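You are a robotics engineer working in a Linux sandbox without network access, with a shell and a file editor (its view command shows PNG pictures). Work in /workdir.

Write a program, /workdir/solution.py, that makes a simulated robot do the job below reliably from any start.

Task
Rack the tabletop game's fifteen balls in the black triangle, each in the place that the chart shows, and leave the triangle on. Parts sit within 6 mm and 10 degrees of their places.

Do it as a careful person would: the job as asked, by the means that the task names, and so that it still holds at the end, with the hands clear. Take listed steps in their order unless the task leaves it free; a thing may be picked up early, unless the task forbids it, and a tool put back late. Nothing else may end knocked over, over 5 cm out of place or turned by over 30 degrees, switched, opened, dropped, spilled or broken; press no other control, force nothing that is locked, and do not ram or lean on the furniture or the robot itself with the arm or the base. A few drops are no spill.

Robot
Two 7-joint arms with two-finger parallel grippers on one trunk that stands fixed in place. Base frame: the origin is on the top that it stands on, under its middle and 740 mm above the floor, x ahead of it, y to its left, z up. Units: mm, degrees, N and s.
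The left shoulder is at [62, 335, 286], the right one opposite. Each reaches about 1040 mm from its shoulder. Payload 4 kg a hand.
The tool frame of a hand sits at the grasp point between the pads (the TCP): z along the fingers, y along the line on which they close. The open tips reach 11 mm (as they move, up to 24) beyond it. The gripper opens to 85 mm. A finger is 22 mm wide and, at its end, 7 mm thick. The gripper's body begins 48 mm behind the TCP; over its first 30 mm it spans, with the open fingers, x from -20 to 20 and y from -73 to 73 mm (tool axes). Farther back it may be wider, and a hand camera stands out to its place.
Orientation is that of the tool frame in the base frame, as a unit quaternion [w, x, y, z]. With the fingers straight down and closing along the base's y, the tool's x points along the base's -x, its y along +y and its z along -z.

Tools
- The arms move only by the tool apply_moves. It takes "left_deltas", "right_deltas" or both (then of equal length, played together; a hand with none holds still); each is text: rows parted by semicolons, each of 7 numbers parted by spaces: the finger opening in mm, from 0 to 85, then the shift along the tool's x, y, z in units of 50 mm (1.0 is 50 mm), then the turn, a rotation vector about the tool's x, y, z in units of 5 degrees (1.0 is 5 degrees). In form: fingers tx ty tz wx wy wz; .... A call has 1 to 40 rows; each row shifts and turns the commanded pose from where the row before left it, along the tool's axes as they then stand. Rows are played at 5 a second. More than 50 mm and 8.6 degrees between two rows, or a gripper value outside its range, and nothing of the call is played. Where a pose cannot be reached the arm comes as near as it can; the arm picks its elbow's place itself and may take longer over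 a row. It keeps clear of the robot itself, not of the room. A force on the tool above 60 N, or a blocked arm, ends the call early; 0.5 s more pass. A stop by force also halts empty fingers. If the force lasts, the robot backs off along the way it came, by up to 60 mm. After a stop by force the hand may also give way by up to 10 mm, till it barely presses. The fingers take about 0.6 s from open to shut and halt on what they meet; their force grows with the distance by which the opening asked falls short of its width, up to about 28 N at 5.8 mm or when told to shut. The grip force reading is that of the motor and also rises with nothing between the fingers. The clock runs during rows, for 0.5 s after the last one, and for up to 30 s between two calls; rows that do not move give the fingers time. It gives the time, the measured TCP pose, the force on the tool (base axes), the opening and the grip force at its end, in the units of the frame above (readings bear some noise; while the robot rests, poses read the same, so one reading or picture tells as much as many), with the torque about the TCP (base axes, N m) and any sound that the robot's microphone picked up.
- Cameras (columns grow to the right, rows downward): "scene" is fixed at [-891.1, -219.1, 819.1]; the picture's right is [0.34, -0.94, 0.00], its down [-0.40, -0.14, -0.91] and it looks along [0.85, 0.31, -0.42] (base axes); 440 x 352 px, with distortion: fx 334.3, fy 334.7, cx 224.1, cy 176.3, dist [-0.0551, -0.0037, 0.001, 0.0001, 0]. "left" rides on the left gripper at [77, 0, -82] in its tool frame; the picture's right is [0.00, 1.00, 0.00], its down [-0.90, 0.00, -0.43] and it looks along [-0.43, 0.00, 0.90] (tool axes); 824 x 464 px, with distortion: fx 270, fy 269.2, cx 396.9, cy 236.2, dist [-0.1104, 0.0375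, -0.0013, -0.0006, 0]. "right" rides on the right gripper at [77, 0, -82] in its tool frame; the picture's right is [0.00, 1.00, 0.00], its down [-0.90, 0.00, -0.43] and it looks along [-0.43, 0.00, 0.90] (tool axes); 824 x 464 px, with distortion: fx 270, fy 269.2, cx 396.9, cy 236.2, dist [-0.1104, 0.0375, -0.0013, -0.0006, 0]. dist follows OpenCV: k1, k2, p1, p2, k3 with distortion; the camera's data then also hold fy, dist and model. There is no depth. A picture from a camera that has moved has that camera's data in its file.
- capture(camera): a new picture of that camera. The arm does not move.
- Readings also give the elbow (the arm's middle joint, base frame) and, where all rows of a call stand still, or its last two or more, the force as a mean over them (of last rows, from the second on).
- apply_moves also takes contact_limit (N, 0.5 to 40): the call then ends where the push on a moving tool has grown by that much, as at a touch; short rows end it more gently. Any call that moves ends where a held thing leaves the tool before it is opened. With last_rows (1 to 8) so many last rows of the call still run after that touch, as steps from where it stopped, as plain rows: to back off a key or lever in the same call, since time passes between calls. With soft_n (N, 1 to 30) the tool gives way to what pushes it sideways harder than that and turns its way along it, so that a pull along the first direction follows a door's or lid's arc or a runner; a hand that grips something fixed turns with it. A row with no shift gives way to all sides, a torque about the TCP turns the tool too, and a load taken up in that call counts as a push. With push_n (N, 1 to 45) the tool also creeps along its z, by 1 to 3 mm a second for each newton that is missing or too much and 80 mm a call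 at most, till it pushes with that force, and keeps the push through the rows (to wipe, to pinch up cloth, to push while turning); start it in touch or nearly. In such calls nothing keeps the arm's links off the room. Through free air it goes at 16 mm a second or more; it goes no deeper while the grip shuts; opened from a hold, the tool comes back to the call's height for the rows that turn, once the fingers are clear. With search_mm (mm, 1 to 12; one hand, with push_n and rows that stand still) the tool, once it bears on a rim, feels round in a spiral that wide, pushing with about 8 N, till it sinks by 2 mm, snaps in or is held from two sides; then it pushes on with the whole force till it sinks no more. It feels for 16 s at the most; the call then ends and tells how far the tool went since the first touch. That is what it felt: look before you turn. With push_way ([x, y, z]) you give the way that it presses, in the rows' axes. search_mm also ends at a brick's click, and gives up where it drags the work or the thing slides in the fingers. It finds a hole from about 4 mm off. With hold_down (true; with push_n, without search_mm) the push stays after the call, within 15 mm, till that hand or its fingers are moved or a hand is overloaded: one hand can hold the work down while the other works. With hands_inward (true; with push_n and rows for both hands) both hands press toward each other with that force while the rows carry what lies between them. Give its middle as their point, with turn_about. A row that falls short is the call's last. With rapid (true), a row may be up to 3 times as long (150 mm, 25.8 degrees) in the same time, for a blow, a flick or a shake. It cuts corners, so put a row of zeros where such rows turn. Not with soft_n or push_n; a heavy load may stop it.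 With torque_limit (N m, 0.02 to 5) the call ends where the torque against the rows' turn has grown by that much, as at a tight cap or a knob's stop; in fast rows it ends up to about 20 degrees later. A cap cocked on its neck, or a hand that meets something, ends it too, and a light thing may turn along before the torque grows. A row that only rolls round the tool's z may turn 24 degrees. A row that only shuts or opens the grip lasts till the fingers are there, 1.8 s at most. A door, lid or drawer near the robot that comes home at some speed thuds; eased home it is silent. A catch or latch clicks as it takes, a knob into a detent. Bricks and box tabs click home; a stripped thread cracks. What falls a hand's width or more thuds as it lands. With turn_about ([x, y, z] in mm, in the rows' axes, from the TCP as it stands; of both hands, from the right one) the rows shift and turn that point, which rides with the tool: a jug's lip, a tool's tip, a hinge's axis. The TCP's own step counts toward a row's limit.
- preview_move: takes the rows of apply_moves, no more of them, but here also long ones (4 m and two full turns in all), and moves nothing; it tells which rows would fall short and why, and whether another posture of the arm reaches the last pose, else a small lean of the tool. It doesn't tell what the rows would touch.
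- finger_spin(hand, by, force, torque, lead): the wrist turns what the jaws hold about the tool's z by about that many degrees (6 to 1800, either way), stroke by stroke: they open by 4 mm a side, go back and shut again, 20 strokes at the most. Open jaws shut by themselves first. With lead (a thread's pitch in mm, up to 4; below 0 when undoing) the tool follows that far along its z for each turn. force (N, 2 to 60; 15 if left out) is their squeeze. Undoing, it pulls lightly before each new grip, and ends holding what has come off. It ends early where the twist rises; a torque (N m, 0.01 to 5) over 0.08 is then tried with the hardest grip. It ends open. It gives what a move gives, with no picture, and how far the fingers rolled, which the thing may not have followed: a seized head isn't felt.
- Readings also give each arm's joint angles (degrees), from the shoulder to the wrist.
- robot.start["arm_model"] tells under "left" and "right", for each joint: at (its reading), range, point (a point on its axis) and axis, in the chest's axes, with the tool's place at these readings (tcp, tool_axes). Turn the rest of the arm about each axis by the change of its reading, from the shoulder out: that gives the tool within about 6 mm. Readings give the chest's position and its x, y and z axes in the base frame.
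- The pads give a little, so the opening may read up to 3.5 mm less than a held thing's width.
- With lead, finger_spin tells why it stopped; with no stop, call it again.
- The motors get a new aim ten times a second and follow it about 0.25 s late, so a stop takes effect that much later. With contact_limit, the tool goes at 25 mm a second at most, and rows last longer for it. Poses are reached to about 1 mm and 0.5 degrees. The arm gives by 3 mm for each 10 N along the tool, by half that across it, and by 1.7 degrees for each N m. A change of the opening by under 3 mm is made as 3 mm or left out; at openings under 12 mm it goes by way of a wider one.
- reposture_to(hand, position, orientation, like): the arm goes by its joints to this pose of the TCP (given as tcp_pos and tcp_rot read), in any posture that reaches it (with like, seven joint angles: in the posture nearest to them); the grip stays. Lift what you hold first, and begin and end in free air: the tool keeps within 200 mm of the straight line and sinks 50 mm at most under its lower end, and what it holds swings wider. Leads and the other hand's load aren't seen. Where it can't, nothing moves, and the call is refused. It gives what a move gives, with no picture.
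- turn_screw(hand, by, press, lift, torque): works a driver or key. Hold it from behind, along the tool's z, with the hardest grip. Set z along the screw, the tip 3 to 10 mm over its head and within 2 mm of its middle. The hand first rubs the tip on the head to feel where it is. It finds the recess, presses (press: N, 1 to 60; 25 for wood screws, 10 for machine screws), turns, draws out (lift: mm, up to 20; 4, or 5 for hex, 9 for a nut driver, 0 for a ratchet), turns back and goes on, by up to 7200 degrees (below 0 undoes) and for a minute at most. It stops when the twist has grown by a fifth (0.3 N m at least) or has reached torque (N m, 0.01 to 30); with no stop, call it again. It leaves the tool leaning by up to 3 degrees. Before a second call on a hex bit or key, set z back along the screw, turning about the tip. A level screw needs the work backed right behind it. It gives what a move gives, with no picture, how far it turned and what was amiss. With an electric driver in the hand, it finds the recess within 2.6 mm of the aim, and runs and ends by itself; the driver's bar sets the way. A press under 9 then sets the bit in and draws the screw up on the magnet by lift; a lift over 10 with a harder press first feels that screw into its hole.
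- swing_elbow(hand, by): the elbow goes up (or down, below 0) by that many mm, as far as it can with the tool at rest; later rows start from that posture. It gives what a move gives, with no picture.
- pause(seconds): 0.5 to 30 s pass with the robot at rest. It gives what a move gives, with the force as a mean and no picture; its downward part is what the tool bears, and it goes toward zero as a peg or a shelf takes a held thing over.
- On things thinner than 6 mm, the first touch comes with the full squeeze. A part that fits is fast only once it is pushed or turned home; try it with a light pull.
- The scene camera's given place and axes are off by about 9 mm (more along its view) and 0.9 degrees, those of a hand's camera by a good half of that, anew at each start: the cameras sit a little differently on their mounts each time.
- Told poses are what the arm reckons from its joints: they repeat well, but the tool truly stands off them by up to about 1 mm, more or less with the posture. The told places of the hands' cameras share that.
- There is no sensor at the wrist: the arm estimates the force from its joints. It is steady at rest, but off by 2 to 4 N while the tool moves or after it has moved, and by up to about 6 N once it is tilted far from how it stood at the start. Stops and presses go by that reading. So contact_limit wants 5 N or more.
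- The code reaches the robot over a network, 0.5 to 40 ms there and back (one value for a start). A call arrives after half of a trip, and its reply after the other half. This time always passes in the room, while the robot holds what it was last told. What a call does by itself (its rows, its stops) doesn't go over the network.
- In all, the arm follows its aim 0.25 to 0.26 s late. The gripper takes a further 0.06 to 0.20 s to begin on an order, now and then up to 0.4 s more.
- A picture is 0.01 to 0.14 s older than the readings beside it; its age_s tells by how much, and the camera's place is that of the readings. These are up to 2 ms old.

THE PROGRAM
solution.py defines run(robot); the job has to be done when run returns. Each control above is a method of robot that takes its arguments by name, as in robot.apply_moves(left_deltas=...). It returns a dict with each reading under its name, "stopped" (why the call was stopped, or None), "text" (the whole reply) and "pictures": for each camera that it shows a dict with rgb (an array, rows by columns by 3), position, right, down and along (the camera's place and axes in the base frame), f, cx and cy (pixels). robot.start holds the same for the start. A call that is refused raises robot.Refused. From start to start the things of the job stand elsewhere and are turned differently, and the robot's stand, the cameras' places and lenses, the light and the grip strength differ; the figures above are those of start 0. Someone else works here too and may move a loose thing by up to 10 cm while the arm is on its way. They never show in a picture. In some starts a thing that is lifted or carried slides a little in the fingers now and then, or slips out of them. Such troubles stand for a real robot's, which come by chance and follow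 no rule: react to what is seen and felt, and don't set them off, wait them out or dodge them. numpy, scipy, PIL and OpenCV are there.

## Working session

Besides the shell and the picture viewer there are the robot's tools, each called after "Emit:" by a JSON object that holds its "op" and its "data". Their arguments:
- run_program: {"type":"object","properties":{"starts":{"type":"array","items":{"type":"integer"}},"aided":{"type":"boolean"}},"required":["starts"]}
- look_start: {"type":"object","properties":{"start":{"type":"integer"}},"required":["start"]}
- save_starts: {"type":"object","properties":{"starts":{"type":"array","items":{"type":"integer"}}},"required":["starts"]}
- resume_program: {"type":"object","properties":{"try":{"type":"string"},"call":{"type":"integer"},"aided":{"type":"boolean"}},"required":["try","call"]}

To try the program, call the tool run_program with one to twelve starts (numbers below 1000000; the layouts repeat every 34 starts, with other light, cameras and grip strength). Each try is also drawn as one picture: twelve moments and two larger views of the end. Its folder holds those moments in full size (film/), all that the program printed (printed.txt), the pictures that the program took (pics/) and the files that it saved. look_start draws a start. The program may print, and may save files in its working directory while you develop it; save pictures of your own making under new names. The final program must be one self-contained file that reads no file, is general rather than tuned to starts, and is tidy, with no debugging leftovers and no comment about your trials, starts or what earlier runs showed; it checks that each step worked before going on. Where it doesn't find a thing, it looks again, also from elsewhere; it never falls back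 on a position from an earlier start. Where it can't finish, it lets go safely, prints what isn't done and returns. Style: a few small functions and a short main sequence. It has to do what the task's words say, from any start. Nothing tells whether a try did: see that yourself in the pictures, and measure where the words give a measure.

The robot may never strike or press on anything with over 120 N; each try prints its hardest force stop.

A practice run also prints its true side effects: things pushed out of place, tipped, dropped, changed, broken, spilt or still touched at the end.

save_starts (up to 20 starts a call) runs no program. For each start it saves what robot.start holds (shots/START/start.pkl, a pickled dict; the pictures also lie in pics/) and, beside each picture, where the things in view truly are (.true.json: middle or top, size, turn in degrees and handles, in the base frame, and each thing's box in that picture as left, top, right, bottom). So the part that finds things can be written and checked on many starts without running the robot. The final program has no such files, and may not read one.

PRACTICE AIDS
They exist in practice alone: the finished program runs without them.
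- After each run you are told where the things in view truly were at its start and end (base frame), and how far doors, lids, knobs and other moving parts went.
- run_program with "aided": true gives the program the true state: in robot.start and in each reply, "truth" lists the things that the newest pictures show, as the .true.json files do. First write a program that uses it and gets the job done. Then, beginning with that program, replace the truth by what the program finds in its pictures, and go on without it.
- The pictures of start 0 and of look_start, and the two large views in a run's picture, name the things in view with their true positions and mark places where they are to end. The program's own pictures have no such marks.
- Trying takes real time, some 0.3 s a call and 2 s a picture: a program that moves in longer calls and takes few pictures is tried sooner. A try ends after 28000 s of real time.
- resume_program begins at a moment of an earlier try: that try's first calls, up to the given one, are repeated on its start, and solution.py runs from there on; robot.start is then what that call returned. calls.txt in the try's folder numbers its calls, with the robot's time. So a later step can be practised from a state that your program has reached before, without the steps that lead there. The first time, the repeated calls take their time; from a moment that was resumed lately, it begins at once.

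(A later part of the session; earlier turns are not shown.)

View /tmp/ends.png

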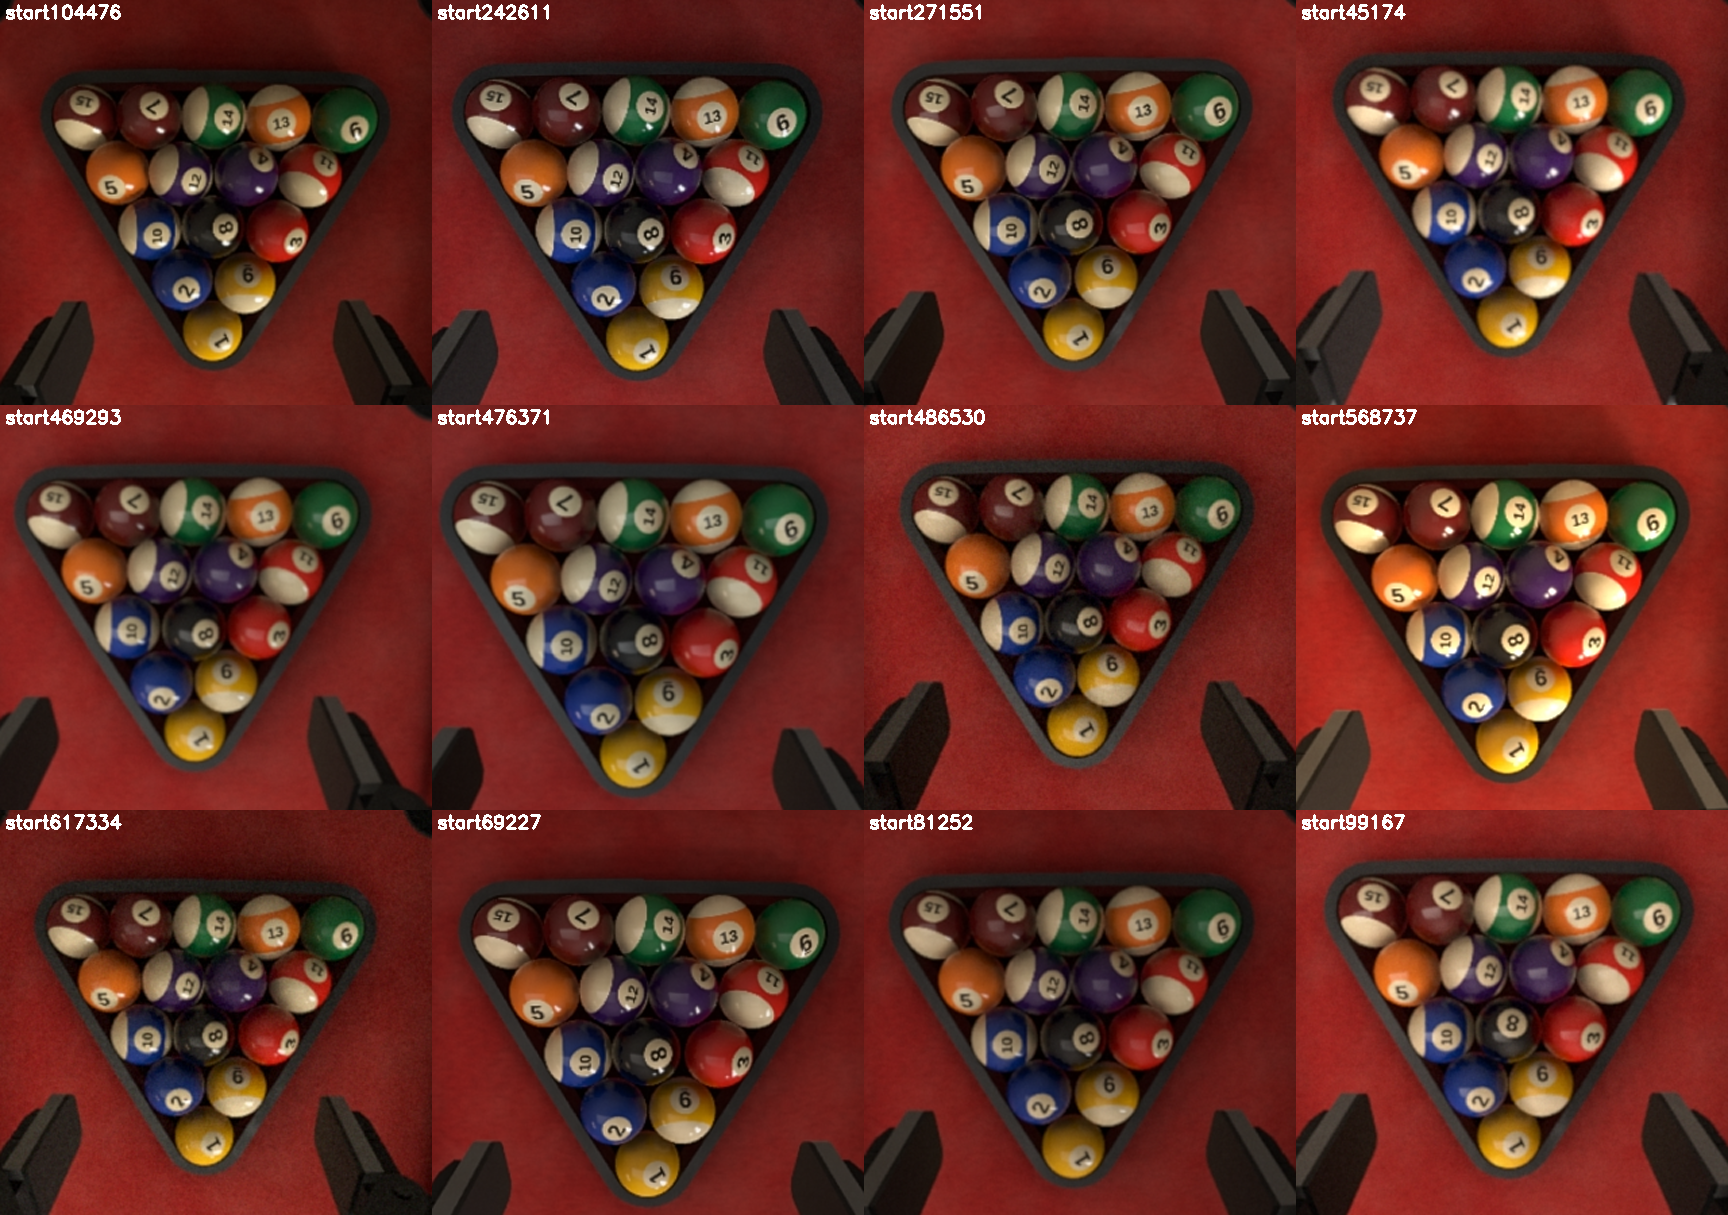

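View /workdir/runs/018_start476371/film.png

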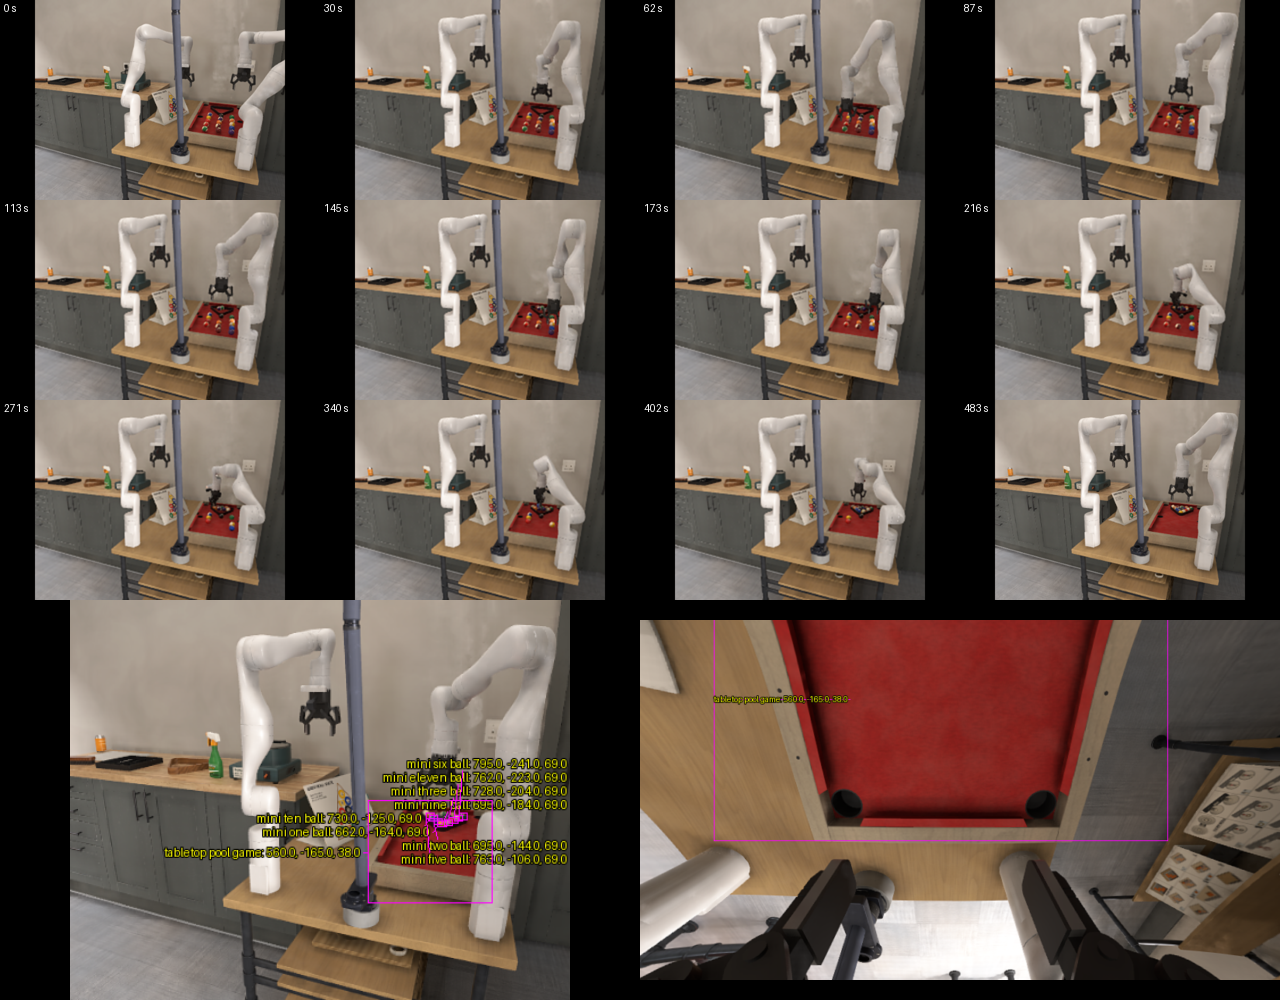

